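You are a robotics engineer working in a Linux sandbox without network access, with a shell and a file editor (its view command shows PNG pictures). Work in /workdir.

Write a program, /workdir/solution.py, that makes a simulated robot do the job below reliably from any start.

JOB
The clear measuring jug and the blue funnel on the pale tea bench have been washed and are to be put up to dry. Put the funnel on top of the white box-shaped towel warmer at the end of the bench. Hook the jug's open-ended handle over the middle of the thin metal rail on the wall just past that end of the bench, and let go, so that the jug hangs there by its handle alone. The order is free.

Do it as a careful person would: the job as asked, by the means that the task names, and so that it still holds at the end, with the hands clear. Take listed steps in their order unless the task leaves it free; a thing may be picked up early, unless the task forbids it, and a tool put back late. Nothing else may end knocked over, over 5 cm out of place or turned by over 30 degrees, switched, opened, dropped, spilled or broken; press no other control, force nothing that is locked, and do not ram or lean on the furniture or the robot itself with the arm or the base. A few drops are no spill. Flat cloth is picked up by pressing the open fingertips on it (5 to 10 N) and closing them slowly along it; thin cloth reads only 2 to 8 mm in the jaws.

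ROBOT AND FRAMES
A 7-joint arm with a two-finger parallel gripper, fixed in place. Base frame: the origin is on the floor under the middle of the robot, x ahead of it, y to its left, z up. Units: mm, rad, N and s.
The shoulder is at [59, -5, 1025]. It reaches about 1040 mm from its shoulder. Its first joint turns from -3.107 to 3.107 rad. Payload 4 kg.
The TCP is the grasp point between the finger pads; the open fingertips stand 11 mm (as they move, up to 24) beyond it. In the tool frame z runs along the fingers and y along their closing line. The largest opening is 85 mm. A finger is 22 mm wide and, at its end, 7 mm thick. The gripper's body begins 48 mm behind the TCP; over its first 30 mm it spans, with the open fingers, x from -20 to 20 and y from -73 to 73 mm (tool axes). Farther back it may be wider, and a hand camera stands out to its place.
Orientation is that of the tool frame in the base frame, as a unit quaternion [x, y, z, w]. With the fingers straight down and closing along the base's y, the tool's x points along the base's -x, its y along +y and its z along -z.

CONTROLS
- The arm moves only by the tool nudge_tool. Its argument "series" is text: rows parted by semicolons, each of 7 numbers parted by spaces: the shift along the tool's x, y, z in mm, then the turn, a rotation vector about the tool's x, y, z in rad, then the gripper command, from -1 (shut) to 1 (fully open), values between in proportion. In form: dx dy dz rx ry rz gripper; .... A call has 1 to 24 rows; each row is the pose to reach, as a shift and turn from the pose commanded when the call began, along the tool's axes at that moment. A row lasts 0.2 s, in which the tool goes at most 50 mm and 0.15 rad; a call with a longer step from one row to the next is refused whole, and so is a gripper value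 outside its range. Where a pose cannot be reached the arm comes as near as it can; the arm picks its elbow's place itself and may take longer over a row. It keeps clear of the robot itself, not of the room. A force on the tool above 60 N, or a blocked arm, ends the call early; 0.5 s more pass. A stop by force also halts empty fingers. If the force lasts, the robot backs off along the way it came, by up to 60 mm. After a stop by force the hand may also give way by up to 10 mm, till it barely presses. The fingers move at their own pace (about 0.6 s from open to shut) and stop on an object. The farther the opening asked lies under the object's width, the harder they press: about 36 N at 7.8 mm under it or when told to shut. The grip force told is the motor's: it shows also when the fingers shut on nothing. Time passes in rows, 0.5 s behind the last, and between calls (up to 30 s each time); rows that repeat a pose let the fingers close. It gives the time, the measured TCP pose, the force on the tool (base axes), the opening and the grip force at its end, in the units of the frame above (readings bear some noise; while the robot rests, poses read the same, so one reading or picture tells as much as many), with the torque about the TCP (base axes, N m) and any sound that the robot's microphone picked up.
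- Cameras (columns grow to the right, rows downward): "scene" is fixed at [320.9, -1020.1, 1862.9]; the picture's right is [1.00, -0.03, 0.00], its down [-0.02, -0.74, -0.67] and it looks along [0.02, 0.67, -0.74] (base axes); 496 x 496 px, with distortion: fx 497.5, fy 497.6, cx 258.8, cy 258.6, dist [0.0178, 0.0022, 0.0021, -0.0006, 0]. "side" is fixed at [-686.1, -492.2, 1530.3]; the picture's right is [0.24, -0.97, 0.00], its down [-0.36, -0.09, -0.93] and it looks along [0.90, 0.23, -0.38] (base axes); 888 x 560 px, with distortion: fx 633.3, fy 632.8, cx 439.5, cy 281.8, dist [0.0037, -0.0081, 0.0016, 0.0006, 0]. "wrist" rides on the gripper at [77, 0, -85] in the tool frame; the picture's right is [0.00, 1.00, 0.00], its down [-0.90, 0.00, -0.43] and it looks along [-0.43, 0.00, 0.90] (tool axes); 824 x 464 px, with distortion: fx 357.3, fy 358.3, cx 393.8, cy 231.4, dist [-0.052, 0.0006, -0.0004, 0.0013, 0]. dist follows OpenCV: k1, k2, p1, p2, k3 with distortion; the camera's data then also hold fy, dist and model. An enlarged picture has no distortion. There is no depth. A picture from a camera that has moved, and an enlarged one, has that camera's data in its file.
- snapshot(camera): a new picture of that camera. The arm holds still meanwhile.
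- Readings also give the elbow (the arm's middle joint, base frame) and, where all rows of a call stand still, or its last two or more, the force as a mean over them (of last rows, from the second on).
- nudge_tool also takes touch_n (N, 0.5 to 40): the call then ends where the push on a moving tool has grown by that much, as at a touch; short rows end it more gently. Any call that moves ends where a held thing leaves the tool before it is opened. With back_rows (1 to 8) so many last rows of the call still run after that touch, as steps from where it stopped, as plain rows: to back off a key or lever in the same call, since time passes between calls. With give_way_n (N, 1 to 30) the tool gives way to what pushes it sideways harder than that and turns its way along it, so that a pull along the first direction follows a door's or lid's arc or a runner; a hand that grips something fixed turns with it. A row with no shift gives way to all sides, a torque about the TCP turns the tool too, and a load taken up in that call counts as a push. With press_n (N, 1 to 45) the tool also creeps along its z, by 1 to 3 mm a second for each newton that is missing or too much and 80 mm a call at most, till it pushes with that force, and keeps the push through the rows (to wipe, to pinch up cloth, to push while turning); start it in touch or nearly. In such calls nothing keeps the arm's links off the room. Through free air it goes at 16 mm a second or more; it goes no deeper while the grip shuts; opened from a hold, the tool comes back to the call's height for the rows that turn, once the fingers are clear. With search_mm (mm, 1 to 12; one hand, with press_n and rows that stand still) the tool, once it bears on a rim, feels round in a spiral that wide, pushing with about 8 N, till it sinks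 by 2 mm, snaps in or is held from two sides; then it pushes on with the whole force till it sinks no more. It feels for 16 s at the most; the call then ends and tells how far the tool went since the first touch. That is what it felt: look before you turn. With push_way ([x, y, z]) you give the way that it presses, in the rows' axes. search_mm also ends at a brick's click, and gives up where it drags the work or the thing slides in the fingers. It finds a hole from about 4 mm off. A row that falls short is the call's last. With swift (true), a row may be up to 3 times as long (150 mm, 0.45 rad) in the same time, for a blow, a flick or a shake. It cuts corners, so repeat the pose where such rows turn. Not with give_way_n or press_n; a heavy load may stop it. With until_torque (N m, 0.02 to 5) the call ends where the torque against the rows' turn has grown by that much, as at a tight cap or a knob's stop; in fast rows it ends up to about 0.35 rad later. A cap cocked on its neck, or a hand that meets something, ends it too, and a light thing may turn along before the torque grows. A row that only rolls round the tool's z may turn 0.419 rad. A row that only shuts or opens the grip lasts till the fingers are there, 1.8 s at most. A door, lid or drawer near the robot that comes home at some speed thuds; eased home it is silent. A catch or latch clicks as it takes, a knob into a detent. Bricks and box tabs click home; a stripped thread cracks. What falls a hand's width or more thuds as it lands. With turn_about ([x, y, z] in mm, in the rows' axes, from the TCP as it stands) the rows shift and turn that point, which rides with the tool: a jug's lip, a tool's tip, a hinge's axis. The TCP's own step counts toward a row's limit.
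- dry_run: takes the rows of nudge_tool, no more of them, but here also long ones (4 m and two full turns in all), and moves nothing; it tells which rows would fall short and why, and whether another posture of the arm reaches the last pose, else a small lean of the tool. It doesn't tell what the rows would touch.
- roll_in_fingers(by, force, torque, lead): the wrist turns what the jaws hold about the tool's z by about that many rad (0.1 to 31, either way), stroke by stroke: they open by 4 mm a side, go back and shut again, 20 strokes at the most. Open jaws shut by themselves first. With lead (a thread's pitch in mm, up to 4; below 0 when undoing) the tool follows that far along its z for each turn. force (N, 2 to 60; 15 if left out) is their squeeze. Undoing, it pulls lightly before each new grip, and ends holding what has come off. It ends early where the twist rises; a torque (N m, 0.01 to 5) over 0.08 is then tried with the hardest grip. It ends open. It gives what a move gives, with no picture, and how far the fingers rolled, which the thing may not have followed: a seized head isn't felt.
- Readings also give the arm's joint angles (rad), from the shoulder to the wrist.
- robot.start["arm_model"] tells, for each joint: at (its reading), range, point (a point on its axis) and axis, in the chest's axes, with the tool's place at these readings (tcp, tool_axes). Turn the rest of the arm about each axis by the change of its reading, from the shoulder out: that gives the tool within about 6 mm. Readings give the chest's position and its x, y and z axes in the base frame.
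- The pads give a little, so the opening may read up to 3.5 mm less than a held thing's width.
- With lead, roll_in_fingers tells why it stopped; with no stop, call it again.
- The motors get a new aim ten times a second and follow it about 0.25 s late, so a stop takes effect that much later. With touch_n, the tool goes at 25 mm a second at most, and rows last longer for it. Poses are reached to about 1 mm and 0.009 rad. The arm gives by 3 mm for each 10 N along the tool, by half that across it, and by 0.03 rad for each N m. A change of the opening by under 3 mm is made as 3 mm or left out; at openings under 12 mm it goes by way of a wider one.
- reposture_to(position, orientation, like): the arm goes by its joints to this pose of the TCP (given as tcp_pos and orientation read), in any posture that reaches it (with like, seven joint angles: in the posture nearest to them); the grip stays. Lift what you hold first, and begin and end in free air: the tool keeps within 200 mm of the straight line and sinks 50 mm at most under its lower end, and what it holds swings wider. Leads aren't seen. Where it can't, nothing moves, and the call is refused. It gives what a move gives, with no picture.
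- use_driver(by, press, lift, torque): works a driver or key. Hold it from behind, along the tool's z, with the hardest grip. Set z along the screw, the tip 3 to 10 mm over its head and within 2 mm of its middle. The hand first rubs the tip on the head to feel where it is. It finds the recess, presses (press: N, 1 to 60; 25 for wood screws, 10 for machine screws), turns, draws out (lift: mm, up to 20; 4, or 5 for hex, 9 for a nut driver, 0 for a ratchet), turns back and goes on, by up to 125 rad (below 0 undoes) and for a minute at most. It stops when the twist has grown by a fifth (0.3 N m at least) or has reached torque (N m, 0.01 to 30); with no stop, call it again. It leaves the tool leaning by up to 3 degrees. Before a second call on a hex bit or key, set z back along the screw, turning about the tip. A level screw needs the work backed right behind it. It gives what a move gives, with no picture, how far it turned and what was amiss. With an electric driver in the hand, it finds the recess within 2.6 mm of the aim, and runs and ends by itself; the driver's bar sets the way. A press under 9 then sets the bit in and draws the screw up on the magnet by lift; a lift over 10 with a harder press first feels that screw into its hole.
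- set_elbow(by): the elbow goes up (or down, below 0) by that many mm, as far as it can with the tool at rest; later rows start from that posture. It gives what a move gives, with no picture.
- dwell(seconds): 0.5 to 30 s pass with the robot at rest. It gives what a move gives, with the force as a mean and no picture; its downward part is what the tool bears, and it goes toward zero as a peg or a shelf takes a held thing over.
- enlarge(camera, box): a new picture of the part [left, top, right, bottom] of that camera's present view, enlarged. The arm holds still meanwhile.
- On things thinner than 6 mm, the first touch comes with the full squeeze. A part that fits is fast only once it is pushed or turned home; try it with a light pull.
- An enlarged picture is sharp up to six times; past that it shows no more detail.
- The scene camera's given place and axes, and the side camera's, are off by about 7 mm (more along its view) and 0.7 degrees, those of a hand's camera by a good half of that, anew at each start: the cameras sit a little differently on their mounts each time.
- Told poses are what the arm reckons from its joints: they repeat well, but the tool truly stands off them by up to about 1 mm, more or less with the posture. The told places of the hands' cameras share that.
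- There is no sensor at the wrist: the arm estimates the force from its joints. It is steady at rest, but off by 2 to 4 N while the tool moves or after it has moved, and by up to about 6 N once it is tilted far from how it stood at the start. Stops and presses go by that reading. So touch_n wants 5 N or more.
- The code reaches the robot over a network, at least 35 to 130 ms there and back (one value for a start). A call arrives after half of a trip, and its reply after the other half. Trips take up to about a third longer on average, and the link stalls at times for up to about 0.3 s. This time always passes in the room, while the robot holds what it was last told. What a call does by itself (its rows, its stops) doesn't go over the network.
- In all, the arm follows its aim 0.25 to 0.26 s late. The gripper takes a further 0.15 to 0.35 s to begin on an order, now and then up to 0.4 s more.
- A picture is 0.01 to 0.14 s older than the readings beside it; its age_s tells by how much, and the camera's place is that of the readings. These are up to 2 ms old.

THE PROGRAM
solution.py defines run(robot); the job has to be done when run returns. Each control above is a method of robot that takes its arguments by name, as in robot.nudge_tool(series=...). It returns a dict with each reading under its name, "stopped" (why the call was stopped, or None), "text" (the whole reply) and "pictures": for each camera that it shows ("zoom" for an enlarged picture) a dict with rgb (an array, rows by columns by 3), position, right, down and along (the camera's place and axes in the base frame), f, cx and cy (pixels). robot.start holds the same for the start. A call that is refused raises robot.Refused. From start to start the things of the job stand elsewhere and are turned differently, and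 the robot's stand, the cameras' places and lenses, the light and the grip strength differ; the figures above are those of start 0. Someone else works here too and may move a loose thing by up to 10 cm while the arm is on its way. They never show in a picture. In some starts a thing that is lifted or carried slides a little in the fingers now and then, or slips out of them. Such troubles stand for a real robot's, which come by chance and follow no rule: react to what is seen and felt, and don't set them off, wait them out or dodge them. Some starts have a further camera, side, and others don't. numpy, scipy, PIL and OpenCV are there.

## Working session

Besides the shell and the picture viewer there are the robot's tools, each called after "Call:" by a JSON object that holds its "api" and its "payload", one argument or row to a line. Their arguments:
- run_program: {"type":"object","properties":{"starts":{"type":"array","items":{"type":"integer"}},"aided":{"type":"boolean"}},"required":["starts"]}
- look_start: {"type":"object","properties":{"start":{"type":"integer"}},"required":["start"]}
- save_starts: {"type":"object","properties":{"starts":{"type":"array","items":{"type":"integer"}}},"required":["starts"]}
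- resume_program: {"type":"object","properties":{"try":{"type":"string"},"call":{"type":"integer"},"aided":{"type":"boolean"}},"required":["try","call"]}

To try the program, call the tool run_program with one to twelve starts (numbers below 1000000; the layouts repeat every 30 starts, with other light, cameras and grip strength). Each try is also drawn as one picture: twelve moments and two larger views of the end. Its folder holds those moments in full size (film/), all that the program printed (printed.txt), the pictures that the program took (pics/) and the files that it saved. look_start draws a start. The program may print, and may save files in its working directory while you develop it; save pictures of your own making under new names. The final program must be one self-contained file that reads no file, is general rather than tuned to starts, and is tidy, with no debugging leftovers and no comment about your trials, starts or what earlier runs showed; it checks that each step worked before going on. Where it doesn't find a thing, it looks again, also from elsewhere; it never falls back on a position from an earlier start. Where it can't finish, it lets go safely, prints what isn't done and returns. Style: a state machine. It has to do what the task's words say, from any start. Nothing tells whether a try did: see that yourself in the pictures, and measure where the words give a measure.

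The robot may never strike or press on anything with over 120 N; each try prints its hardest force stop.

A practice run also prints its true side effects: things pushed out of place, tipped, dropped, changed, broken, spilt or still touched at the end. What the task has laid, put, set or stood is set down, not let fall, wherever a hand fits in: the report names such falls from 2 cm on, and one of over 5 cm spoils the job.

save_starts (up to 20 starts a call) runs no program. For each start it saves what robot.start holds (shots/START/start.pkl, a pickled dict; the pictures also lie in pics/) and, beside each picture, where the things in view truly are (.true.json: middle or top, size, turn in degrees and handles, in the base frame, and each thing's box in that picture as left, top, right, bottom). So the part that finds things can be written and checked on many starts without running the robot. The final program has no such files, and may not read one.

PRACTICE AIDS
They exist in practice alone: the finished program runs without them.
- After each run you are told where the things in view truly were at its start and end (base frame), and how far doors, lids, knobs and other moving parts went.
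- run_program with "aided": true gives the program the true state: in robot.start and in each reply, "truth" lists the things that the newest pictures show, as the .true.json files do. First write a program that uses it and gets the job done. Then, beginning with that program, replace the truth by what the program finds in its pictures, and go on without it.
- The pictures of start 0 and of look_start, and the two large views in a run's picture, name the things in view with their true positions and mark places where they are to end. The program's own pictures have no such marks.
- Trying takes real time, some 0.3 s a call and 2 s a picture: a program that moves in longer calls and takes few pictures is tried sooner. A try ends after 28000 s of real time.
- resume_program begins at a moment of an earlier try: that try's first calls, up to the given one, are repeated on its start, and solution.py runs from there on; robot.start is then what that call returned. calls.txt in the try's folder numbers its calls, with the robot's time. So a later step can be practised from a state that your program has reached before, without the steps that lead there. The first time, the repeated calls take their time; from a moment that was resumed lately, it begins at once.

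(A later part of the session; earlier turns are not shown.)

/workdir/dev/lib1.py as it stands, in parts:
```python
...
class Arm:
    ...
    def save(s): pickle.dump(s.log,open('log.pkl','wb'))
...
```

View /workdir/runs/025_start213/film.png

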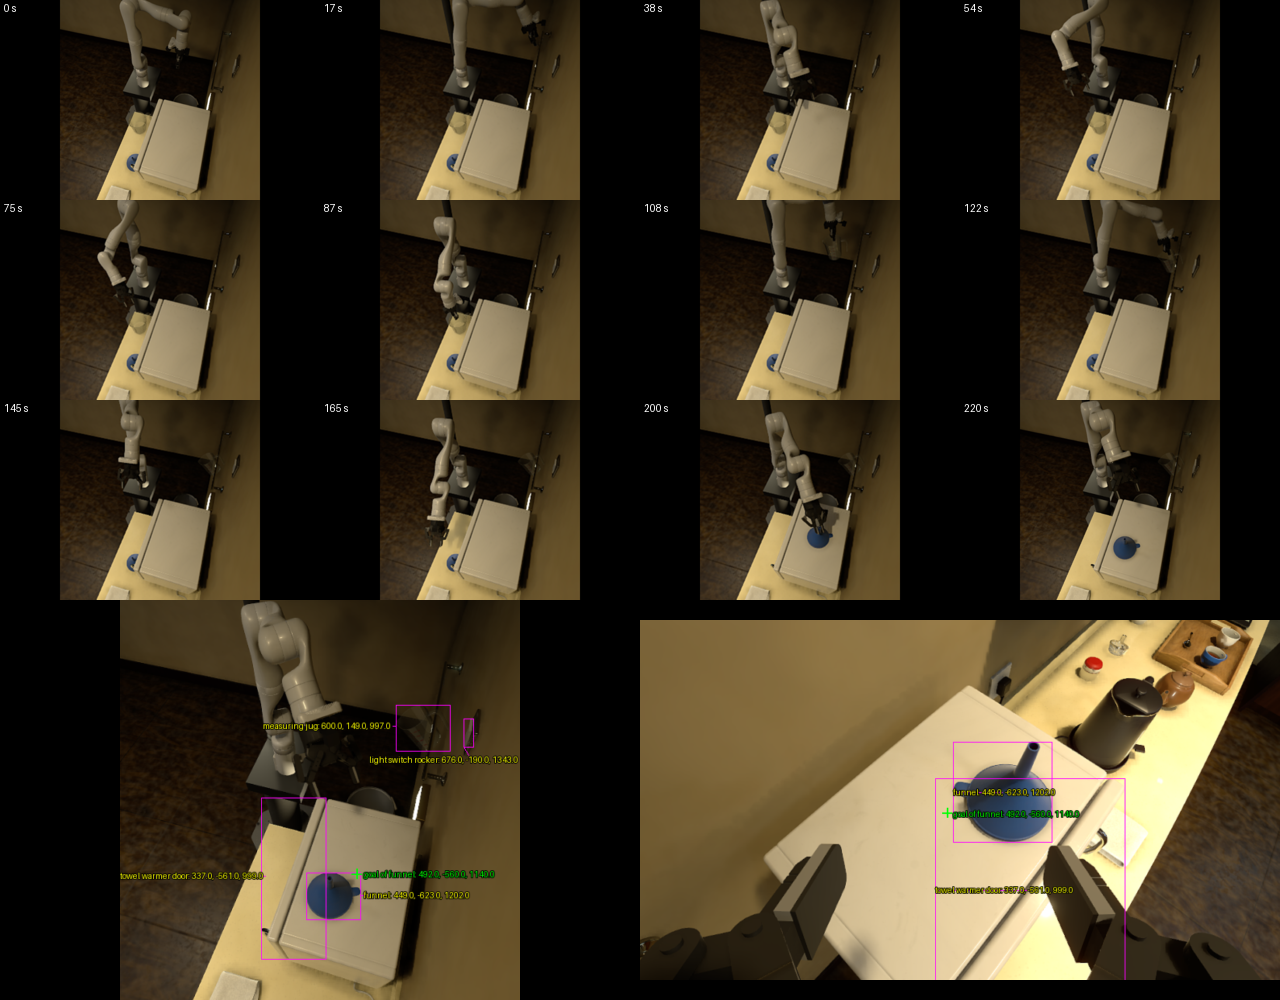

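Call:
{"api": "run_program", "payload": {
  "starts": [220,221,222,223,224,225,226,227,228,229]
}}

```text
start 220: the program ran to its end; ended at 229 s after 99 calls; force stops 0; side effects: none; picture: runs/026_start220/film.png
truly, at the start (base frame, mm): funnel middle [166.0, -673.0, 862.0], turned 168.0 degrees; towel warmer top top [492.0, -560.0, 1140.0], turned -90.0 degrees; measuring jug middle [184.0, -466.0, 872.0], turned -118.0 degrees; cloth rail bar top [624.0, 150.0, 1083.0], turned -90.0 degrees; light switch rocker middle [676.0, -190.0, 1343.0], turned to 7.0 degrees (shut -7.0, open 7.0)
truly, at the end (base frame, mm): funnel middle [480.0, -561.0, 1202.0], turned 173.0 degrees; towel warmer top top [492.0, -560.0, 1140.0], turned -90.0 degrees; measuring jug middle [600.0, 153.0, 997.0], turned 0.0 degrees; cloth rail bar top [624.0, 150.0, 1083.0], turned -90.0 degrees; towel warmer door middle [337.0, -561.0, 999.0], turned to 0.0 degrees (shut 0.0, open 110.0); light switch rocker middle [676.0, -190.0, 1343.0], turned to 7.0 degrees (shut -7.0, open 7.0)
truly, parts that move: light switch rocker turns from -7 (shut) to 7 (open) degrees: 7 at the start, 7 to 7 on the way, 7 at the end; towel warmer door turns from 0 (shut) to 110 (open) degrees: 0 at the start, 0 to 0 on the way, 0 at the end; towel warmer switch turns from -7 (shut) to 7 (open) degrees: -7 at the start, -7 to -7 on the way, -7 at the end; towel chest top drawer slides from 0 (shut) to 370 (open) mm: 0 at the start, 0 to 0 on the way, 0 at the end
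Done: hang the jug on the rail.
Done: put the funnel on the towel warmer.

start 221: the program ran to its end; ended at 279 s after 123 calls; force stops 0; side effects: none; picture: runs/026_start221/film.png
truly, at the start (base frame, mm): funnel middle [160.0, -739.0, 862.0], turned 123.0 degrees; towel warmer top top [442.0, -610.0, 1140.0], turned -90.0 degrees; measuring jug middle [153.0, -508.0, 872.0], turned 83.0 degrees; cloth rail bar top [574.0, 100.0, 1083.0], turned -90.0 degrees; light switch rocker middle [626.0, -240.0, 1343.0], turned to 7.0 degrees (shut -7.0, open 7.0)
truly, at the end (base frame, mm): funnel middle [431.0, -602.0, 1202.0], turned 136.0 degrees; towel warmer top top [442.0, -610.0, 1140.0], turned -90.0 degrees; measuring jug middle [550.0, 96.0, 997.0], turned 6.0 degrees; cloth rail bar top [574.0, 100.0, 1083.0], turned -90.0 degrees; towel warmer door middle [287.0, -611.0, 999.0], turned to 0.0 degrees (shut 0.0, open 110.0); light switch rocker middle [626.0, -240.0, 1343.0], turned to 7.0 degrees (shut -7.0, open 7.0)
truly, parts that move: light switch rocker turns from -7 (shut) to 7 (open) degrees: 7 at the start, 7 to 7 on the way, 7 at the end; towel warmer door turns from 0 (shut) to 110 (open) degrees: 0 at the start, 0 to 0 on the way, 0 at the end; towel warmer switch turns from -7 (shut) to 7 (open) degrees: -7 at the start, -7 to -7 on the way, -7 at the end; towel chest top drawer slides from 0 (shut) to 370 (open) mm: 0 at the start, 0 to 0 on the way, 0 at the end
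LIFT: the jug has slid in the fingers
Done: hang the jug on the rail.
Done: put the funnel on the towel warmer.

start 222: the program ran to its end; ended at 247 s after 110 calls; force stops 0; side effects: none; picture: runs/026_start222/film.png
truly, at the start (base frame, mm): funnel middle [262.0, -733.0, 862.0], turned -98.0 degrees; towel warmer top top [492.0, -560.0, 1140.0], turned -90.0 degrees; measuring jug middle [244.0, -502.0, 872.0], turned -95.0 degrees; cloth rail bar top [624.0, 150.0, 1083.0], turned -90.0 degrees; light switch rocker middle [676.0, -190.0, 1343.0], turned to 7.0 degrees (shut -7.0, open 7.0)
truly, at the end (base frame, mm): funnel middle [483.0, -567.0, 1202.0], turned -140.0 degrees; towel warmer top top [492.0, -560.0, 1140.0], turned -90.0 degrees; measuring jug middle [600.0, 149.0, 997.0], turned -1.0 degrees; cloth rail bar top [624.0, 150.0, 1083.0], turned -90.0 degrees; towel warmer door middle [337.0, -561.0, 999.0], turned to 0.0 degrees (shut 0.0, open 110.0); light switch rocker middle [676.0, -190.0, 1343.0], turned to 7.0 degrees (shut -7.0, open 7.0)
truly, parts that move: light switch rocker turns from -7 (shut) to 7 (open) degrees: 7 at the start, 7 to 7 on the way, 7 at the end; towel warmer door turns from 0 (shut) to 110 (open) degrees: 0 at the start, 0 to 0 on the way, 0 at the end; towel warmer switch turns from -7 (shut) to 7 (open) degrees: -7 at the start, -7 to -7 on the way, -7 at the end; towel chest top drawer slides from 0 (shut) to 370 (open) mm: 0 at the start, 0 to 0 on the way, 0 at the end; kettle lid turns from 0 (shut) to 82 (open) degrees: -0 at the start, -0 to -0 on the way, -0 at the end
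LOCATE: the jug was not seen
Done: hang the jug on the rail.
Done: put the funnel on the towel warmer.

start 223: the program ran to its end; ended at 223 s after 99 calls; force stops 0; side effects: none; picture: runs/026_start223/film.png
truly, at the start (base frame, mm): funnel middle [149.0, -710.0, 862.0], turned -85.0 degrees; towel warmer top top [442.0, -560.0, 1140.0], turned -90.0 degrees; measuring jug middle [120.0, -509.0, 872.0], turned -105.0 degrees; cloth rail bar top [574.0, 150.0, 1083.0], turned -90.0 degrees; light switch rocker middle [626.0, -190.0, 1343.0], turned to 7.0 degrees (shut -7.0, open 7.0)
truly, at the end (base frame, mm): funnel middle [441.0, -567.0, 1202.0], turned -71.0 degrees; towel warmer top top [442.0, -560.0, 1140.0], turned -90.0 degrees; measuring jug middle [550.0, 153.0, 997.0], turned 0.0 degrees; cloth rail bar top [574.0, 150.0, 1083.0], turned -90.0 degrees; towel warmer door middle [287.0, -561.0, 999.0], turned to 0.0 degrees (shut 0.0, open 110.0); light switch rocker middle [626.0, -190.0, 1343.0], turned to 7.0 degrees (shut -7.0, open 7.0)
truly, parts that move: light switch rocker turns from -7 (shut) to 7 (open) degrees: 7 at the start, 7 to 7 on the way, 7 at the end; towel warmer door turns from 0 (shut) to 110 (open) degrees: 0 at the start, 0 to 0 on the way, 0 at the end; towel warmer switch turns from -7 (shut) to 7 (open) degrees: -7 at the start, -7 to -7 on the way, -7 at the end; towel chest top drawer slides from 0 (shut) to 370 (open) mm: 0 at the start, 0 to 0 on the way, 0 at the end
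Done: hang the jug on the rail.
Done: put the funnel on the towel warmer.

start 224: the program ran to its end; ended at 268 s after 121 calls; force stops 0; side effects: none; picture: runs/026_start224/film.png
truly, at the start (base frame, mm): funnel middle [268.0, -670.0, 862.0], turned -138.0 degrees; towel warmer top top [542.0, -560.0, 1140.0], turned -90.0 degrees; measuring jug middle [233.0, -408.0, 872.0], turned -10.0 degrees; cloth rail bar top [674.0, 150.0, 1083.0], turned -90.0 degrees; light switch rocker middle [726.0, -190.0, 1343.0], turned to 7.0 degrees (shut -7.0, open 7.0)
truly, at the end (base frame, mm): funnel middle [532.0, -565.0, 1202.0], turned -124.0 degrees; towel warmer top top [542.0, -560.0, 1140.0], turned -90.0 degrees; measuring jug middle [650.0, 150.0, 997.0], turned -1.0 degrees; towel warmer door middle [387.0, -561.0, 999.0], turned to 0.0 degrees (shut 0.0, open 110.0); light switch rocker middle [726.0, -190.0, 1343.0], turned to 7.0 degrees (shut -7.0, open 7.0)
truly, parts that move: light switch rocker turns from -7 (shut) to 7 (open) degrees: 7 at the start, 7 to 7 on the way, 7 at the end; towel warmer door turns from 0 (shut) to 110 (open) degrees: 0 at the start, 0 to 0 on the way, 0 at the end; towel warmer switch turns from -7 (shut) to 7 (open) degrees: -7 at the start, -7 to -7 on the way, -7 at the end; towel chest top drawer slides from 0 (shut) to 370 (open) mm: 0 at the start, 0 to 0 on the way, 0 at the end
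LIFT: the funnel has slid in the fingers
Done: hang the jug on the rail.
Done: put the funnel on the towel warmer.

start 225: the program ran to its end; ended at 298 s after 119 calls; force stops 0; side effects: none; picture: runs/026_start225/film.png
truly, at the start (base frame, mm): funnel middle [206.0, -688.0, 862.0], turned -66.0 degrees; towel warmer top top [442.0, -510.0, 1140.0], turned -90.0 degrees; measuring jug middle [121.0, -449.0, 872.0], turned -174.0 degrees; light switch rocker middle [626.0, -140.0, 1343.0], turned to 7.0 degrees (shut -7.0, open 7.0)
truly, at the end (base frame, mm): funnel middle [438.0, -519.0, 1202.0], turned -100.0 degrees; towel warmer top top [442.0, -510.0, 1140.0], turned -90.0 degrees; measuring jug middle [550.0, 201.0, 997.0], turned -1.0 degrees; cloth rail bar top [574.0, 200.0, 1083.0], turned -90.0 degrees; towel warmer door middle [287.0, -511.0, 999.0], turned to -0.0 degrees (shut 0.0, open 110.0); light switch rocker middle [626.0, -140.0, 1343.0], turned to 7.0 degrees (shut -7.0, open 7.0)
truly, parts that move: light switch rocker turns from -7 (shut) to 7 (open) degrees: 7 at the start, 7 to 7 on the way, 7 at the end; towel warmer door turns from 0 (shut) to 110 (open) degrees: 0 at the start, 0 to 0 on the way, -0 at the end; towel warmer switch turns from -7 (shut) to 7 (open) degrees: -7 at the start, -7 to -7 on the way, -7 at the end; towel chest top drawer slides from 0 (shut) to 370 (open) mm: 0 at the start, 0 to 0 on the way, 0 at the end; kettle lid turns from 0 (shut) to 82 (open) degrees: -0 at the start, -0 to -0 on the way, -0 at the end
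APPROACH: the jug is not where it was
Done: hang the jug on the rail.
Done: put the funnel on the towel warmer.

start 226: the program ran to its end; ended at 220 s after 98 calls; force stops 0; side effects: none; picture: runs/026_start226/film.png
truly, at the start (base frame, mm): funnel middle [215.0, -711.0, 862.0], turned -78.0 degrees; towel warmer top top [542.0, -610.0, 1140.0], turned -90.0 degrees; measuring jug middle [270.0, -449.0, 872.0], turned -69.0 degrees; cloth rail bar top [674.0, 100.0, 1083.0], turned -90.0 degrees
truly, at the end (base frame, mm): funnel middle [544.0, -620.0, 1202.0], turned -69.0 degrees; towel warmer top top [542.0, -610.0, 1140.0], turned -90.0 degrees; measuring jug middle [650.0, 101.0, 997.0], turned 0.0 degrees; cloth rail bar top [674.0, 100.0, 1083.0], turned -90.0 degrees; towel warmer door middle [387.0, -611.0, 999.0], turned to 0.0 degrees (shut 0.0, open 110.0); light switch rocker middle [726.0, -240.0, 1343.0], turned to 7.0 degrees (shut -7.0, open 7.0)
truly, parts that move: light switch rocker turns from -7 (shut) to 7 (open) degrees: 7 at the start, 7 to 7 on the way, 7 at the end; towel warmer door turns from 0 (shut) to 110 (open) degrees: 0 at the start, 0 to 0 on the way, 0 at the end; towel warmer switch turns from -7 (shut) to 7 (open) degrees: -7 at the start, -7 to -7 on the way, -7 at the end; towel chest top drawer slides from 0 (shut) to 370 (open) mm: 0 at the start, 0 to 0 on the way, 0 at the end
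Done: hang the jug on the rail.
Done: put the funnel on the towel warmer.

start 227: the program ran to its end; ended at 277 s after 114 calls; force stops 0; side effects: none; picture: runs/026_start227/film.png
truly, at the start (base frame, mm): funnel middle [209.0, -626.0, 862.0], turned -180.0 degrees; towel warmer top top [492.0, -560.0, 1140.0], turned -90.0 degrees; measuring jug middle [202.0, -455.0, 872.0], turned -166.0 degrees; cloth rail bar top [624.0, 150.0, 1083.0], turned -90.0 degrees; light switch rocker middle [676.0, -190.0, 1343.0], turned to 7.0 degrees (shut -7.0, open 7.0)
truly, at the end (base frame, mm): funnel middle [480.0, -560.0, 1202.0], turned -173.0 degrees; towel warmer top top [492.0, -560.0, 1140.0], turned -90.0 degrees; measuring jug middle [600.0, 152.0, 997.0], turned -1.0 degrees; cloth rail bar top [624.0, 150.0, 1083.0], turned -90.0 degrees; towel warmer door middle [337.0, -561.0, 999.0], turned to 0.0 degrees (shut 0.0, open 110.0); light switch rocker middle [676.0, -190.0, 1343.0], turned to 7.0 degrees (shut -7.0, open 7.0)
truly, parts that move: light switch rocker turns from -7 (shut) to 7 (open) degrees: 7 at the start, 7 to 7 on the way, 7 at the end; towel warmer door turns from 0 (shut) to 110 (open) degrees: 0 at the start, 0 to 0 on the way, 0 at the end; towel warmer switch turns from -7 (shut) to 7 (open) degrees: -7 at the start, -7 to -7 on the way, -7 at the end; towel chest top drawer slides from 0 (shut) to 370 (open) mm: 0 at the start, 0 to 0 on the way, 0 at the end
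APPROACH: the jug is not where it was
Done: hang the jug on the rail.
Done: put the funnel on the towel warmer.

start 228: the program ran to its end; ended at 215 s after 96 calls; force stops 0; side effects: none; picture: runs/026_start228/film.png
truly, at the start (base frame, mm): funnel middle [191.0, -724.0, 862.0], turned 48.0 degrees; towel warmer top top [442.0, -560.0, 1140.0], turned -90.0 degrees; measuring jug middle [165.0, -497.0, 872.0], turned -54.0 degrees; cloth rail bar top [574.0, 150.0, 1083.0], turned -90.0 degrees; light switch rocker middle [626.0, -190.0, 1343.0], turned to 7.0 degrees (shut -7.0, open 7.0)
truly, at the end (base frame, mm): funnel middle [450.0, -552.0, 1202.0], turned 32.0 degrees; towel warmer top top [442.0, -560.0, 1140.0], turned -90.0 degrees; measuring jug middle [550.0, 155.0, 997.0], turned -3.0 degrees; cloth rail bar top [574.0, 150.0, 1083.0], turned -90.0 degrees; towel warmer door middle [287.0, -561.0, 999.0], turned to 0.0 degrees (shut 0.0, open 110.0); light switch rocker middle [626.0, -190.0, 1343.0], turned to 7.0 degrees (shut -7.0, open 7.0)
truly, parts that move: light switch rocker turns from -7 (shut) to 7 (open) degrees: 7 at the start, 7 to 7 on the way, 7 at the end; towel warmer door turns from 0 (shut) to 110 (open) degrees: 0 at the start, 0 to 0 on the way, 0 at the end; towel warmer switch turns from -7 (shut) to 7 (open) degrees: -7 at the start, -7 to -7 on the way, -7 at the end; towel chest top drawer slides from 0 (shut) to 370 (open) mm: 0 at the start, 0 to 0 on the way, 0 at the end
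Done: hang the jug on the rail.
Done: put the funnel on the towel warmer.

start 229: the program ran to its end; ended at 241 s after 107 calls; force stops 0; side effects: none; picture: runs/026_start229/film.png
truly, at the start (base frame, mm): funnel middle [143.0, -685.0, 862.0], turned -72.0 degrees; towel warmer top top [442.0, -510.0, 1140.0], turned -90.0 degrees; measuring jug middle [149.0, -419.0, 872.0], turned -125.0 degrees; cloth rail bar top [574.0, 200.0, 1083.0], turned -90.0 degrees; light switch rocker middle [626.0, -140.0, 1343.0], turned to 7.0 degrees (shut -7.0, open 7.0)
truly, at the end (base frame, mm): funnel middle [478.0, -467.0, 1202.0], turned -60.0 degrees; towel warmer top top [442.0, -510.0, 1140.0], turned -90.0 degrees; measuring jug middle [550.0, 201.0, 997.0], turned -1.0 degrees; light switch rocker middle [626.0, -140.0, 1343.0], turned to 7.0 degrees (shut -7.0, open 7.0); towel warmer door middle [287.0, -511.0, 999.0], turned to 0.0 degrees (shut 0.0, open 110.0)
truly, parts that move: light switch rocker turns from -7 (shut) to 7 (open) degrees: 7 at the start, 7 to 7 on the way, 7 at the end; towel warmer door turns from 0 (shut) to 110 (open) degrees: 0 at the start, 0 to 0 on the way, 0 at the end; towel warmer switch turns from -7 (shut) to 7 (open) degrees: -7 at the start, -7 to -7 on the way, -7 at the end; towel chest top drawer slides from 0 (shut) to 370 (open) mm: 0 at the start, 0 to 0 on the way, 0 at the end
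Done: hang the jug on the rail.
Done: put the funnel on the towel warmer.
```

Call:
{"api": "run_program", "payload": {
  "starts": [230,231,232,233,234,235,236,237,238,239]
}}

```text
start 230: the program ran to its end; ended at 228 s after 97 calls; force stops 0; side effects: none; picture: runs/027_start230/film.png
truly, at the start (base frame, mm): funnel middle [200.0, -726.0, 862.0], turned 90.0 degrees; towel warmer top top [492.0, -560.0, 1140.0], turned -90.0 degrees; measuring jug middle [191.0, -577.0, 872.0], turned -176.0 degrees; cloth rail bar top [624.0, 150.0, 1083.0], turned -90.0 degrees; light switch rocker middle [676.0, -190.0, 1343.0], turned to 7.0 degrees (shut -7.0, open 7.0)
truly, at the end (base frame, mm): funnel middle [487.0, -557.0, 1202.0], turned 111.0 degrees; towel warmer top top [492.0, -560.0, 1140.0], turned -90.0 degrees; measuring jug middle [600.0, 139.0, 997.0], turned -1.0 degrees; cloth rail bar top [624.0, 150.0, 1083.0], turned -90.0 degrees; towel warmer door middle [337.0, -561.0, 999.0], turned to 0.0 degrees (shut 0.0, open 110.0); light switch rocker middle [676.0, -190.0, 1343.0], turned to 7.0 degrees (shut -7.0, open 7.0)
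truly, parts that move: light switch rocker turns from -7 (shut) to 7 (open) degrees: 7 at the start, 7 to 7 on the way, 7 at the end; towel warmer door turns from 0 (shut) to 110 (open) degrees: 0 at the start, 0 to 0 on the way, 0 at the end; towel warmer switch turns from -7 (shut) to 7 (open) degrees: -7 at the start, -7 to -7 on the way, -7 at the end; towel chest top drawer slides from 0 (shut) to 370 (open) mm: 0 at the start, 0 to 0 on the way, 0 at the end
Done: hang the jug on the rail.
Done: put the funnel on the towel warmer.

start 231: the program ran to its end; ended at 227 s after 100 calls; force stops 0; side effects: none; picture: runs/027_start231/film.png
truly, at the start (base frame, mm): funnel middle [193.0, -634.0, 862.0], turned 172.0 degrees; towel warmer top top [442.0, -560.0, 1140.0], turned -90.0 degrees; measuring jug middle [108.0, -412.0, 872.0], turned -87.0 degrees; cloth rail bar top [574.0, 150.0, 1083.0], turned -90.0 degrees; light switch rocker middle [626.0, -190.0, 1343.0], turned to 7.0 degrees (shut -7.0, open 7.0)
truly, at the end (base frame, mm): funnel middle [431.0, -558.0, 1202.0], turned 176.0 degrees; towel warmer top top [442.0, -560.0, 1140.0], turned -90.0 degrees; measuring jug middle [550.0, 149.0, 997.0], turned -2.0 degrees; cloth rail bar top [574.0, 150.0, 1083.0], turned -90.0 degrees; towel warmer door middle [287.0, -561.0, 999.0], turned to 0.0 degrees (shut 0.0, open 110.0); light switch rocker middle [626.0, -190.0, 1343.0], turned to 7.0 degrees (shut -7.0, open 7.0)
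truly, parts that move: light switch rocker turns from -7 (shut) to 7 (open) degrees: 7 at the start, 7 to 7 on the way, 7 at the end; towel warmer door turns from 0 (shut) to 110 (open) degrees: 0 at the start, 0 to 0 on the way, 0 at the end; towel warmer switch turns from -7 (shut) to 7 (open) degrees: -7 at the start, -7 to -7 on the way, -7 at the end; towel chest top drawer slides from 0 (shut) to 370 (open) mm: 0 at the start, 0 to 0 on the way, 0 at the end
Done: hang the jug on the rail.
Done: put the funnel on the towel warmer.

start 232: the program ran to its end; ended at 284 s after 116 calls; force stops 0; side effects: none; picture: runs/027_start232/film.png
truly, at the start (base frame, mm): funnel middle [278.0, -588.0, 862.0], turned 88.0 degrees; towel warmer top top [542.0, -510.0, 1140.0], turned -90.0 degrees; measuring jug middle [246.0, -383.0, 872.0], turned -66.0 degrees; cloth rail bar top [674.0, 200.0, 1083.0], turned -90.0 degrees; light switch rocker middle [726.0, -140.0, 1343.0], turned to 7.0 degrees (shut -7.0, open 7.0)
truly, at the end (base frame, mm): funnel middle [540.0, -500.0, 1202.0], turned 111.0 degrees; towel warmer top top [542.0, -510.0, 1140.0], turned -90.0 degrees; measuring jug middle [650.0, 198.0, 997.0], turned -2.0 degrees; cloth rail bar top [674.0, 200.0, 1083.0], turned -90.0 degrees; towel warmer door middle [387.0, -511.0, 999.0], turned to 0.0 degrees (shut 0.0, open 110.0)
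truly, parts that move: light switch rocker turns from -7 (shut) to 7 (open) degrees: 7 at the start, 7 to 7 on the way, 7 at the end; towel warmer door turns from 0 (shut) to 110 (open) degrees: 0 at the start, 0 to 0 on the way, 0 at the end; towel warmer switch turns from -7 (shut) to 7 (open) degrees: -7 at the start, -7 to -7 on the way, -7 at the end; towel chest top drawer slides from 0 (shut) to 370 (open) mm: 0 at the start, 0 to 0 on the way, 0 at the end
APPROACH: the jug is not where it was
Done: hang the jug on the rail.
Done: put the funnel on the towel warmer.

start 233: the program ran to its end; ended at 226 s after 100 calls; force stops 0; side effects: none; picture: runs/027_start233/film.png
truly, at the start (base frame, mm): funnel middle [201.0, -675.0, 862.0], turned 155.0 degrees; towel warmer top top [442.0, -510.0, 1140.0], turned -90.0 degrees; measuring jug middle [117.0, -411.0, 872.0], turned -79.0 degrees; cloth rail bar top [574.0, 200.0, 1083.0], turned -90.0 degrees; light switch rocker middle [626.0, -140.0, 1343.0], turned to 7.0 degrees (shut -7.0, open 7.0)
truly, at the end (base frame, mm): funnel middle [439.0, -500.0, 1202.0], turned 102.0 degrees; towel warmer top top [442.0, -510.0, 1140.0], turned -90.0 degrees; measuring jug middle [550.0, 202.0, 997.0], turned -1.0 degrees; cloth rail bar top [574.0, 200.0, 1083.0], turned -90.0 degrees; towel warmer door middle [287.0, -511.0, 999.0], turned to 0.0 degrees (shut 0.0, open 110.0); light switch rocker middle [626.0, -140.0, 1343.0], turned to 7.0 degrees (shut -7.0, open 7.0)
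truly, parts that move: light switch rocker turns from -7 (shut) to 7 (open) degrees: 7 at the start, 7 to 7 on the way, 7 at the end; towel warmer door turns from 0 (shut) to 110 (open) degrees: 0 at the start, 0 to 0 on the way, 0 at the end; towel warmer switch turns from -7 (shut) to 7 (open) degrees: -7 at the start, -7 to -7 on the way, -7 at the end; towel chest top drawer slides from 0 (shut) to 370 (open) mm: 0 at the start, 0 to 0 on the way, 0 at the end; kettle lid turns from 0 (shut) to 82 (open) degrees: -0 at the start, -0 to -0 on the way, -0 at the end
Done: hang the jug on the rail.
Done: put the funnel on the towel warmer.

start 234: the program ran to its end; ended at 263 s after 119 calls; force stops 0; side effects: none; picture: runs/027_start234/film.png
truly, at the start (base frame, mm): funnel middle [220.0, -623.0, 862.0], turned 9.0 degrees; towel warmer top top [492.0, -510.0, 1140.0], turned -90.0 degrees; measuring jug middle [178.0, -374.0, 872.0], turned -55.0 degrees; cloth rail bar top [624.0, 200.0, 1083.0], turned -90.0 degrees; light switch rocker middle [676.0, -140.0, 1343.0], turned to 7.0 degrees (shut -7.0, open 7.0)
truly, at the end (base frame, mm): funnel middle [500.0, -503.0, 1202.0], turned 22.0 degrees; towel warmer top top [492.0, -510.0, 1140.0], turned -90.0 degrees; measuring jug middle [600.0, 199.0, 997.0], turned -1.0 degrees; cloth rail bar top [624.0, 200.0, 1083.0], turned -90.0 degrees; towel warmer door middle [337.0, -511.0, 999.0], turned to 0.0 degrees (shut 0.0, open 110.0); light switch rocker middle [676.0, -140.0, 1343.0], turned to 7.0 degrees (shut -7.0, open 7.0)
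truly, parts that move: light switch rocker turns from -7 (shut) to 7 (open) degrees: 7 at the start, 7 to 7 on the way, 7 at the end; towel warmer door turns from 0 (shut) to 110 (open) degrees: 0 at the start, 0 to 0 on the way, 0 at the end; towel warmer switch turns from -7 (shut) to 7 (open) degrees: -7 at the start, -7 to -7 on the way, -7 at the end; towel chest top drawer slides from 0 (shut) to 370 (open) mm: 0 at the start, 0 to 0 on the way, 0 at the end
APPROACH: the jug is not where it was
Done: hang the jug on the rail.
Done: put the funnel on the towel warmer.

start 235: the program ran to its end; ended at 216 s after 94 calls; force stops 0; side effects: none; picture: runs/027_start235/film.png
truly, at the start (base frame, mm): funnel middle [280.0, -705.0, 862.0], turned 110.0 degrees; towel warmer top top [492.0, -560.0, 1140.0], turned -90.0 degrees; measuring jug middle [214.0, -468.0, 872.0], turned -153.0 degrees; cloth rail bar top [624.0, 150.0, 1083.0], turned -90.0 degrees; light switch rocker middle [676.0, -190.0, 1343.0], turned to 7.0 degrees (shut -7.0, open 7.0)
truly, at the end (base frame, mm): funnel middle [490.0, -549.0, 1202.0], turned 88.0 degrees; towel warmer top top [492.0, -560.0, 1140.0], turned -90.0 degrees; measuring jug middle [600.0, 153.0, 997.0], turned -1.0 degrees; cloth rail bar top [624.0, 150.0, 1083.0], turned -90.0 degrees; towel warmer door middle [337.0, -561.0, 999.0], turned to 0.0 degrees (shut 0.0, open 110.0); light switch rocker middle [676.0, -190.0, 1343.0], turned to 7.0 degrees (shut -7.0, open 7.0)
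truly, parts that move: light switch rocker turns from -7 (shut) to 7 (open) degrees: 7 at the start, 7 to 7 on the way, 7 at the end; towel warmer door turns from 0 (shut) to 110 (open) degrees: 0 at the start, 0 to 0 on the way, 0 at the end; towel warmer switch turns from -7 (shut) to 7 (open) degrees: -7 at the start, -7 to -7 on the way, -7 at the end; towel chest top drawer slides from 0 (shut) to 370 (open) mm: 0 at the start, 0 to 0 on the way, 0 at the end
Done: hang the jug on the rail.
Done: put the funnel on the towel warmer.

start 236: the program ran to its end; ended at 241 s after 99 calls; force stops 0; side effects: none; picture: runs/027_start236/film.png
truly, at the start (base frame, mm): funnel middle [148.0, -695.0, 862.0], turned 91.0 degrees; towel warmer top top [442.0, -560.0, 1140.0], turned -90.0 degrees; measuring jug middle [166.0, -428.0, 872.0], turned -132.0 degrees; cloth rail bar top [574.0, 150.0, 1083.0], turned -90.0 degrees; light switch rocker middle [626.0, -190.0, 1343.0], turned to 7.0 degrees (shut -7.0, open 7.0)
truly, at the end (base frame, mm): funnel middle [438.0, -549.0, 1202.0], turned 108.0 degrees; towel warmer top top [442.0, -560.0, 1140.0], turned -90.0 degrees; measuring jug middle [550.0, 159.0, 997.0], turned 0.0 degrees; cloth rail bar top [574.0, 150.0, 1083.0], turned -90.0 degrees; towel warmer door middle [287.0, -561.0, 999.0], turned to 0.0 degrees (shut 0.0, open 110.0); light switch rocker middle [626.0, -190.0, 1343.0], turned to 7.0 degrees (shut -7.0, open 7.0)
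truly, parts that move: light switch rocker turns from -7 (shut) to 7 (open) degrees: 7 at the start, 7 to 7 on the way, 7 at the end; towel warmer door turns from 0 (shut) to 110 (open) degrees: 0 at the start, 0 to 0 on the way, 0 at the end; towel warmer switch turns from -7 (shut) to 7 (open) degrees: -7 at the start, -7 to -7 on the way, -7 at the end; towel chest top drawer slides from 0 (shut) to 370 (open) mm: 0 at the start, 0 to 0 on the way, 0 at the end
Done: hang the jug on the rail.
Done: put the funnel on the towel warmer.

start 237: the program ran to its end; ended at 229 s after 98 calls; force stops 0; side effects: none; picture: runs/027_start237/film.png
truly, at the start (base frame, mm): funnel middle [280.0, -621.0, 862.0], turned -132.0 degrees; towel warmer top top [542.0, -560.0, 1140.0], turned -90.0 degrees; measuring jug middle [278.0, -387.0, 872.0], turned -88.0 degrees; cloth rail bar top [674.0, 150.0, 1083.0], turned -90.0 degrees
truly, at the end (base frame, mm): funnel middle [538.0, -569.0, 1202.0], turned -112.0 degrees; towel warmer top top [542.0, -560.0, 1140.0], turned -90.0 degrees; measuring jug middle [650.0, 151.0, 997.0], turned -1.0 degrees; cloth rail bar top [674.0, 150.0, 1083.0], turned -90.0 degrees; towel warmer door middle [387.0, -561.0, 999.0], turned to 0.0 degrees (shut 0.0, open 110.0); light switch rocker middle [726.0, -190.0, 1343.0], turned to 7.0 degrees (shut -7.0, open 7.0)
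truly, parts that move: light switch rocker turns from -7 (shut) to 7 (open) degrees: 7 at the start, 7 to 7 on the way, 7 at the end; towel warmer door turns from 0 (shut) to 110 (open) degrees: 0 at the start, 0 to 0 on the way, 0 at the end; towel warmer switch turns from -7 (shut) to 7 (open) degrees: -7 at the start, -7 to -7 on the way, -7 at the end; towel chest top drawer slides from 0 (shut) to 370 (open) mm: 0 at the start, 0 to 0 on the way, 0 at the end
Done: hang the jug on the rail.
Done: put the funnel on the towel warmer.

start 238: the program ran to its end; ended at 230 s after 102 calls; force stops 0; side effects: none; picture: runs/027_start238/film.png
truly, at the start (base frame, mm): funnel middle [194.0, -653.0, 862.0], turned 90.0 degrees; towel warmer top top [492.0, -510.0, 1140.0], turned -90.0 degrees; measuring jug middle [250.0, -444.0, 872.0], turned -63.0 degrees; cloth rail bar top [624.0, 200.0, 1083.0], turned -90.0 degrees; light switch rocker middle [676.0, -140.0, 1343.0], turned to 7.0 degrees (shut -7.0, open 7.0)
truly, at the end (base frame, mm): funnel middle [490.0, -499.0, 1202.0], turned 101.0 degrees; towel warmer top top [492.0, -510.0, 1140.0], turned -90.0 degrees; measuring jug middle [600.0, 202.0, 997.0], turned 0.0 degrees; cloth rail bar top [624.0, 200.0, 1083.0], turned -90.0 degrees; towel warmer door middle [337.0, -511.0, 999.0], turned to 0.0 degrees (shut 0.0, open 110.0); light switch rocker middle [676.0, -140.0, 1343.0], turned to 7.0 degrees (shut -7.0, open 7.0)
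truly, parts that move: light switch rocker turns from -7 (shut) to 7 (open) degrees: 7 at the start, 7 to 7 on the way, 7 at the end; towel warmer door turns from 0 (shut) to 110 (open) degrees: 0 at the start, 0 to 0 on the way, 0 at the end; towel warmer switch turns from -7 (shut) to 7 (open) degrees: -7 at the start, -7 to -7 on the way, -7 at the end; towel chest top drawer slides from 0 (shut) to 370 (open) mm: 0 at the start, 0 to 0 on the way, 0 at the end
Done: hang the jug on the rail.
Done: put the funnel on the towel warmer.

start 239: the program ran to its end; ended at 216 s after 97 calls; force stops 0; side effects: none; picture: runs/027_start239/film.png
truly, at the start (base frame, mm): funnel middle [265.0, -771.0, 862.0], turned -161.0 degrees; towel warmer top top [492.0, -610.0, 1140.0], turned -90.0 degrees; measuring jug middle [224.0, -549.0, 872.0], turned 11.0 degrees; cloth rail bar top [624.0, 100.0, 1083.0], turned -90.0 degrees; light switch rocker middle [676.0, -240.0, 1343.0], turned to 7.0 degrees (shut -7.0, open 7.0)
truly, at the end (base frame, mm): funnel middle [480.0, -607.0, 1202.0], turned 174.0 degrees; towel warmer top top [492.0, -610.0, 1140.0], turned -90.0 degrees; measuring jug middle [600.0, 99.0, 997.0], turned 1.0 degrees; cloth rail bar top [624.0, 100.0, 1083.0], turned -90.0 degrees; towel warmer door middle [337.0, -611.0, 999.0], turned to 0.0 degrees (shut 0.0, open 110.0); light switch rocker middle [676.0, -240.0, 1343.0], turned to 7.0 degrees (shut -7.0, open 7.0)
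truly, parts that move: light switch rocker turns from -7 (shut) to 7 (open) degrees: 7 at the start, 7 to 7 on the way, 7 at the end; towel warmer door turns from 0 (shut) to 110 (open) degrees: 0 at the start, 0 to 0 on the way, 0 at the end; towel warmer switch turns from -7 (shut) to 7 (open) degrees: -7 at the start, -7 to -7 on the way, -7 at the end; towel chest top drawer slides from 0 (shut) to 370 (open) mm: 0 at the start, 0 to 0 on the way, 0 at the end
Done: hang the jug on the rail.
Done: put the funnel on the towel warmer.
```

```bash
cd /workdir && wc -l solution.py && cmp solution.py dev/bak/solution_025.py && echo same && grep -nE "open\(|pickle|imwrite|truth|\.save\(|imread" solution.py; grep -n "print(" solution.py
```

```text
1210 solution.py
same
904:                print(f"{state.name}: {trouble}")
911:            print(f"{'Done' if thing in self.done else 'Not done'}: {thing.task}.")
913:            print(f"The {self.thing.name} is still in the hand, for want of a safe place to let it go.")
```

```bash
cd /workdir && cmp solution.py dev/bak/solution_025.py && echo same; ls runs | tail -35; ls runs/027_start230 runs/027_start230/film; for d in runs/02[567]_start2*; do echo "$d: $(grep -v '^Done' $d/printed.txt | tr '\n' '|')"; done
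```

```text
same
024_start64
024_start65
024_start66
024_start67
024_start68
025_start210
025_start211
025_start212
025_start213
025_start214
025_start215
025_start216
025_start217
025_start218
025_start219
026_start220
026_start221
026_start222
026_start223
026_start224
026_start225
026_start226
026_start227
026_start228
026_start229
027_start230
027_start231
027_start232
027_start233
027_start234
027_start235
027_start236
027_start237
027_start238
027_start239
runs/027_start230:
calls.txt
film
film.png
pics
printed.txt
solution.py

runs/027_start230/film:
00_0s.png
01_18s.png
02_36s.png
03_49s.png
04_64s.png
05_87s.png
06_101s.png
07_129s.png
08_146s.png
09_173s.png
10_206s.png
11_228s.png
runs/025_start210: 
runs/025_start211: 
runs/025_start212: 
runs/025_start213: 
runs/025_start214: 
runs/025_start215: 
runs/025_start216: 
runs/025_start217: 
runs/025_start218: APPROACH: the jug is not where it was|
runs/025_start219: 
runs/026_start220: 
runs/026_start221: LIFT: the jug has slid in the fingers|
runs/026_start222: LOCATE: the jug was not seen|
runs/026_start223: 
runs/026_start224: LIFT: the funnel has slid in the fingers|
runs/026_start225: APPROACH: the jug is not where it was|
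runs/026_start226: 
runs/026_start227: APPROACH: the jug is not where it was|
runs/026_start228: 
runs/026_start229: 
runs/027_start230: 
runs/027_start231: 
runs/027_start232: APPROACH: the jug is not where it was|
runs/027_start233: 
runs/027_start234: APPROACH: the jug is not where it was|
runs/027_start235: 
runs/027_start236: 
runs/027_start237: 
runs/027_start238: 
runs/027_start239: 
```

View /workdir/runs/027_start230/film.png

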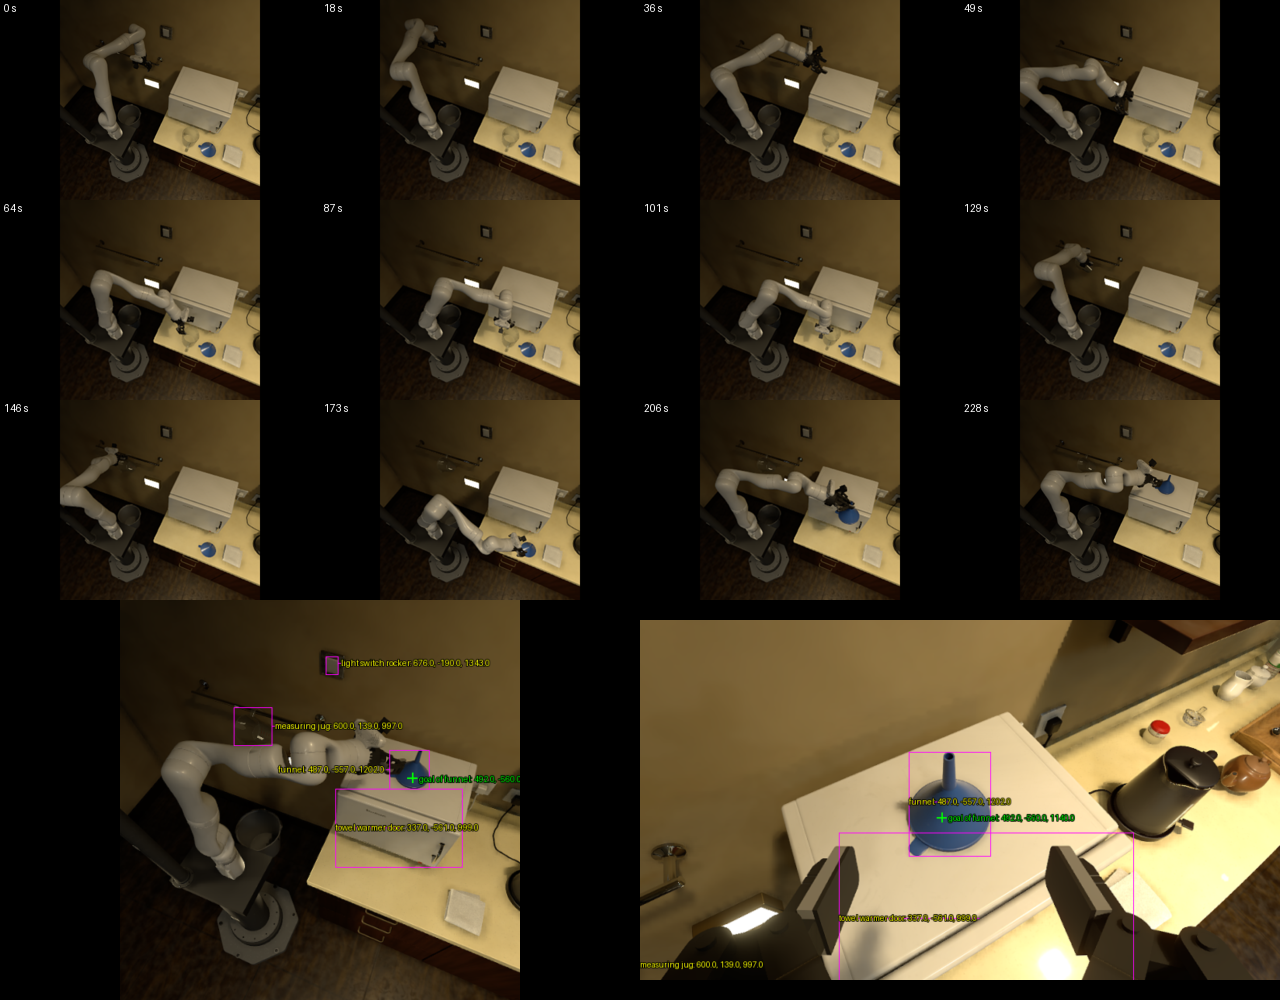

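```bash
cd /workdir && python3 - <<'E'
from PIL import Image, ImageDraw
sheet = Image.new("RGB", (1200, 1200))
for i, s in enumerate(range(231, 240)):
    tile = Image.open(f"runs/027_start{s}/film.png").convert("RGB").crop((120, 600, 520, 1000))
    ImageDraw.Draw(tile).text((5, 5), str(s), fill=(255, 255, 255))
    sheet.paste(tile, (400 * (i % 3), 400 * (i // 3)))
sheet.save("dev/ends_231_239.png")
E
cmp solution.py runs/027_start239/solution.py && echo "final file is the one that ran"
```

```text
final file is the one that ran
```

View /workdir/dev/ends_231_239.png

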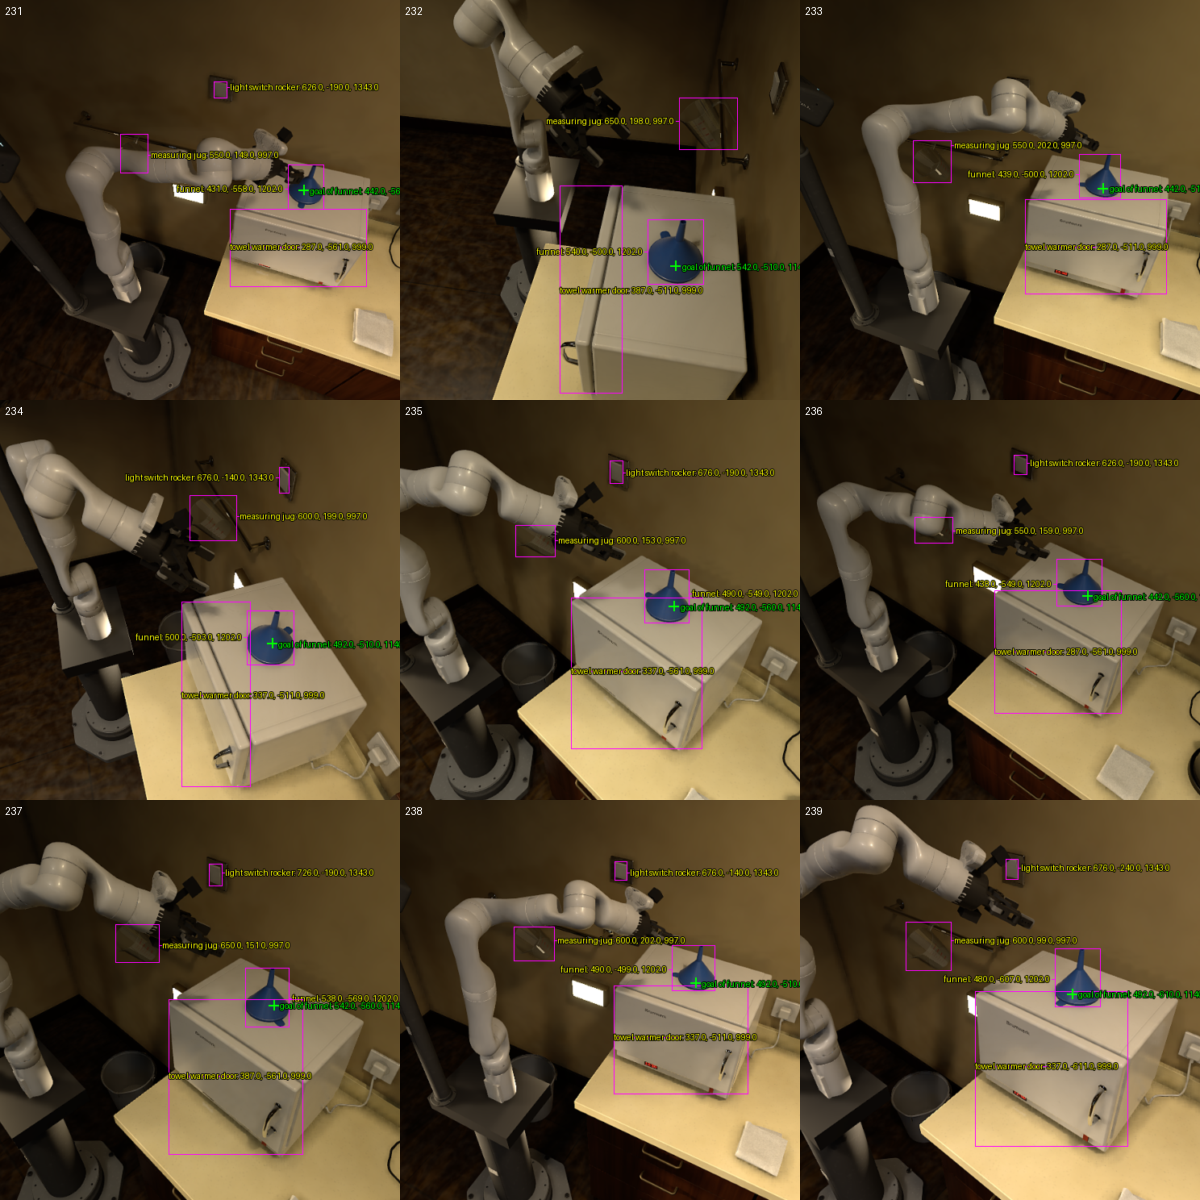

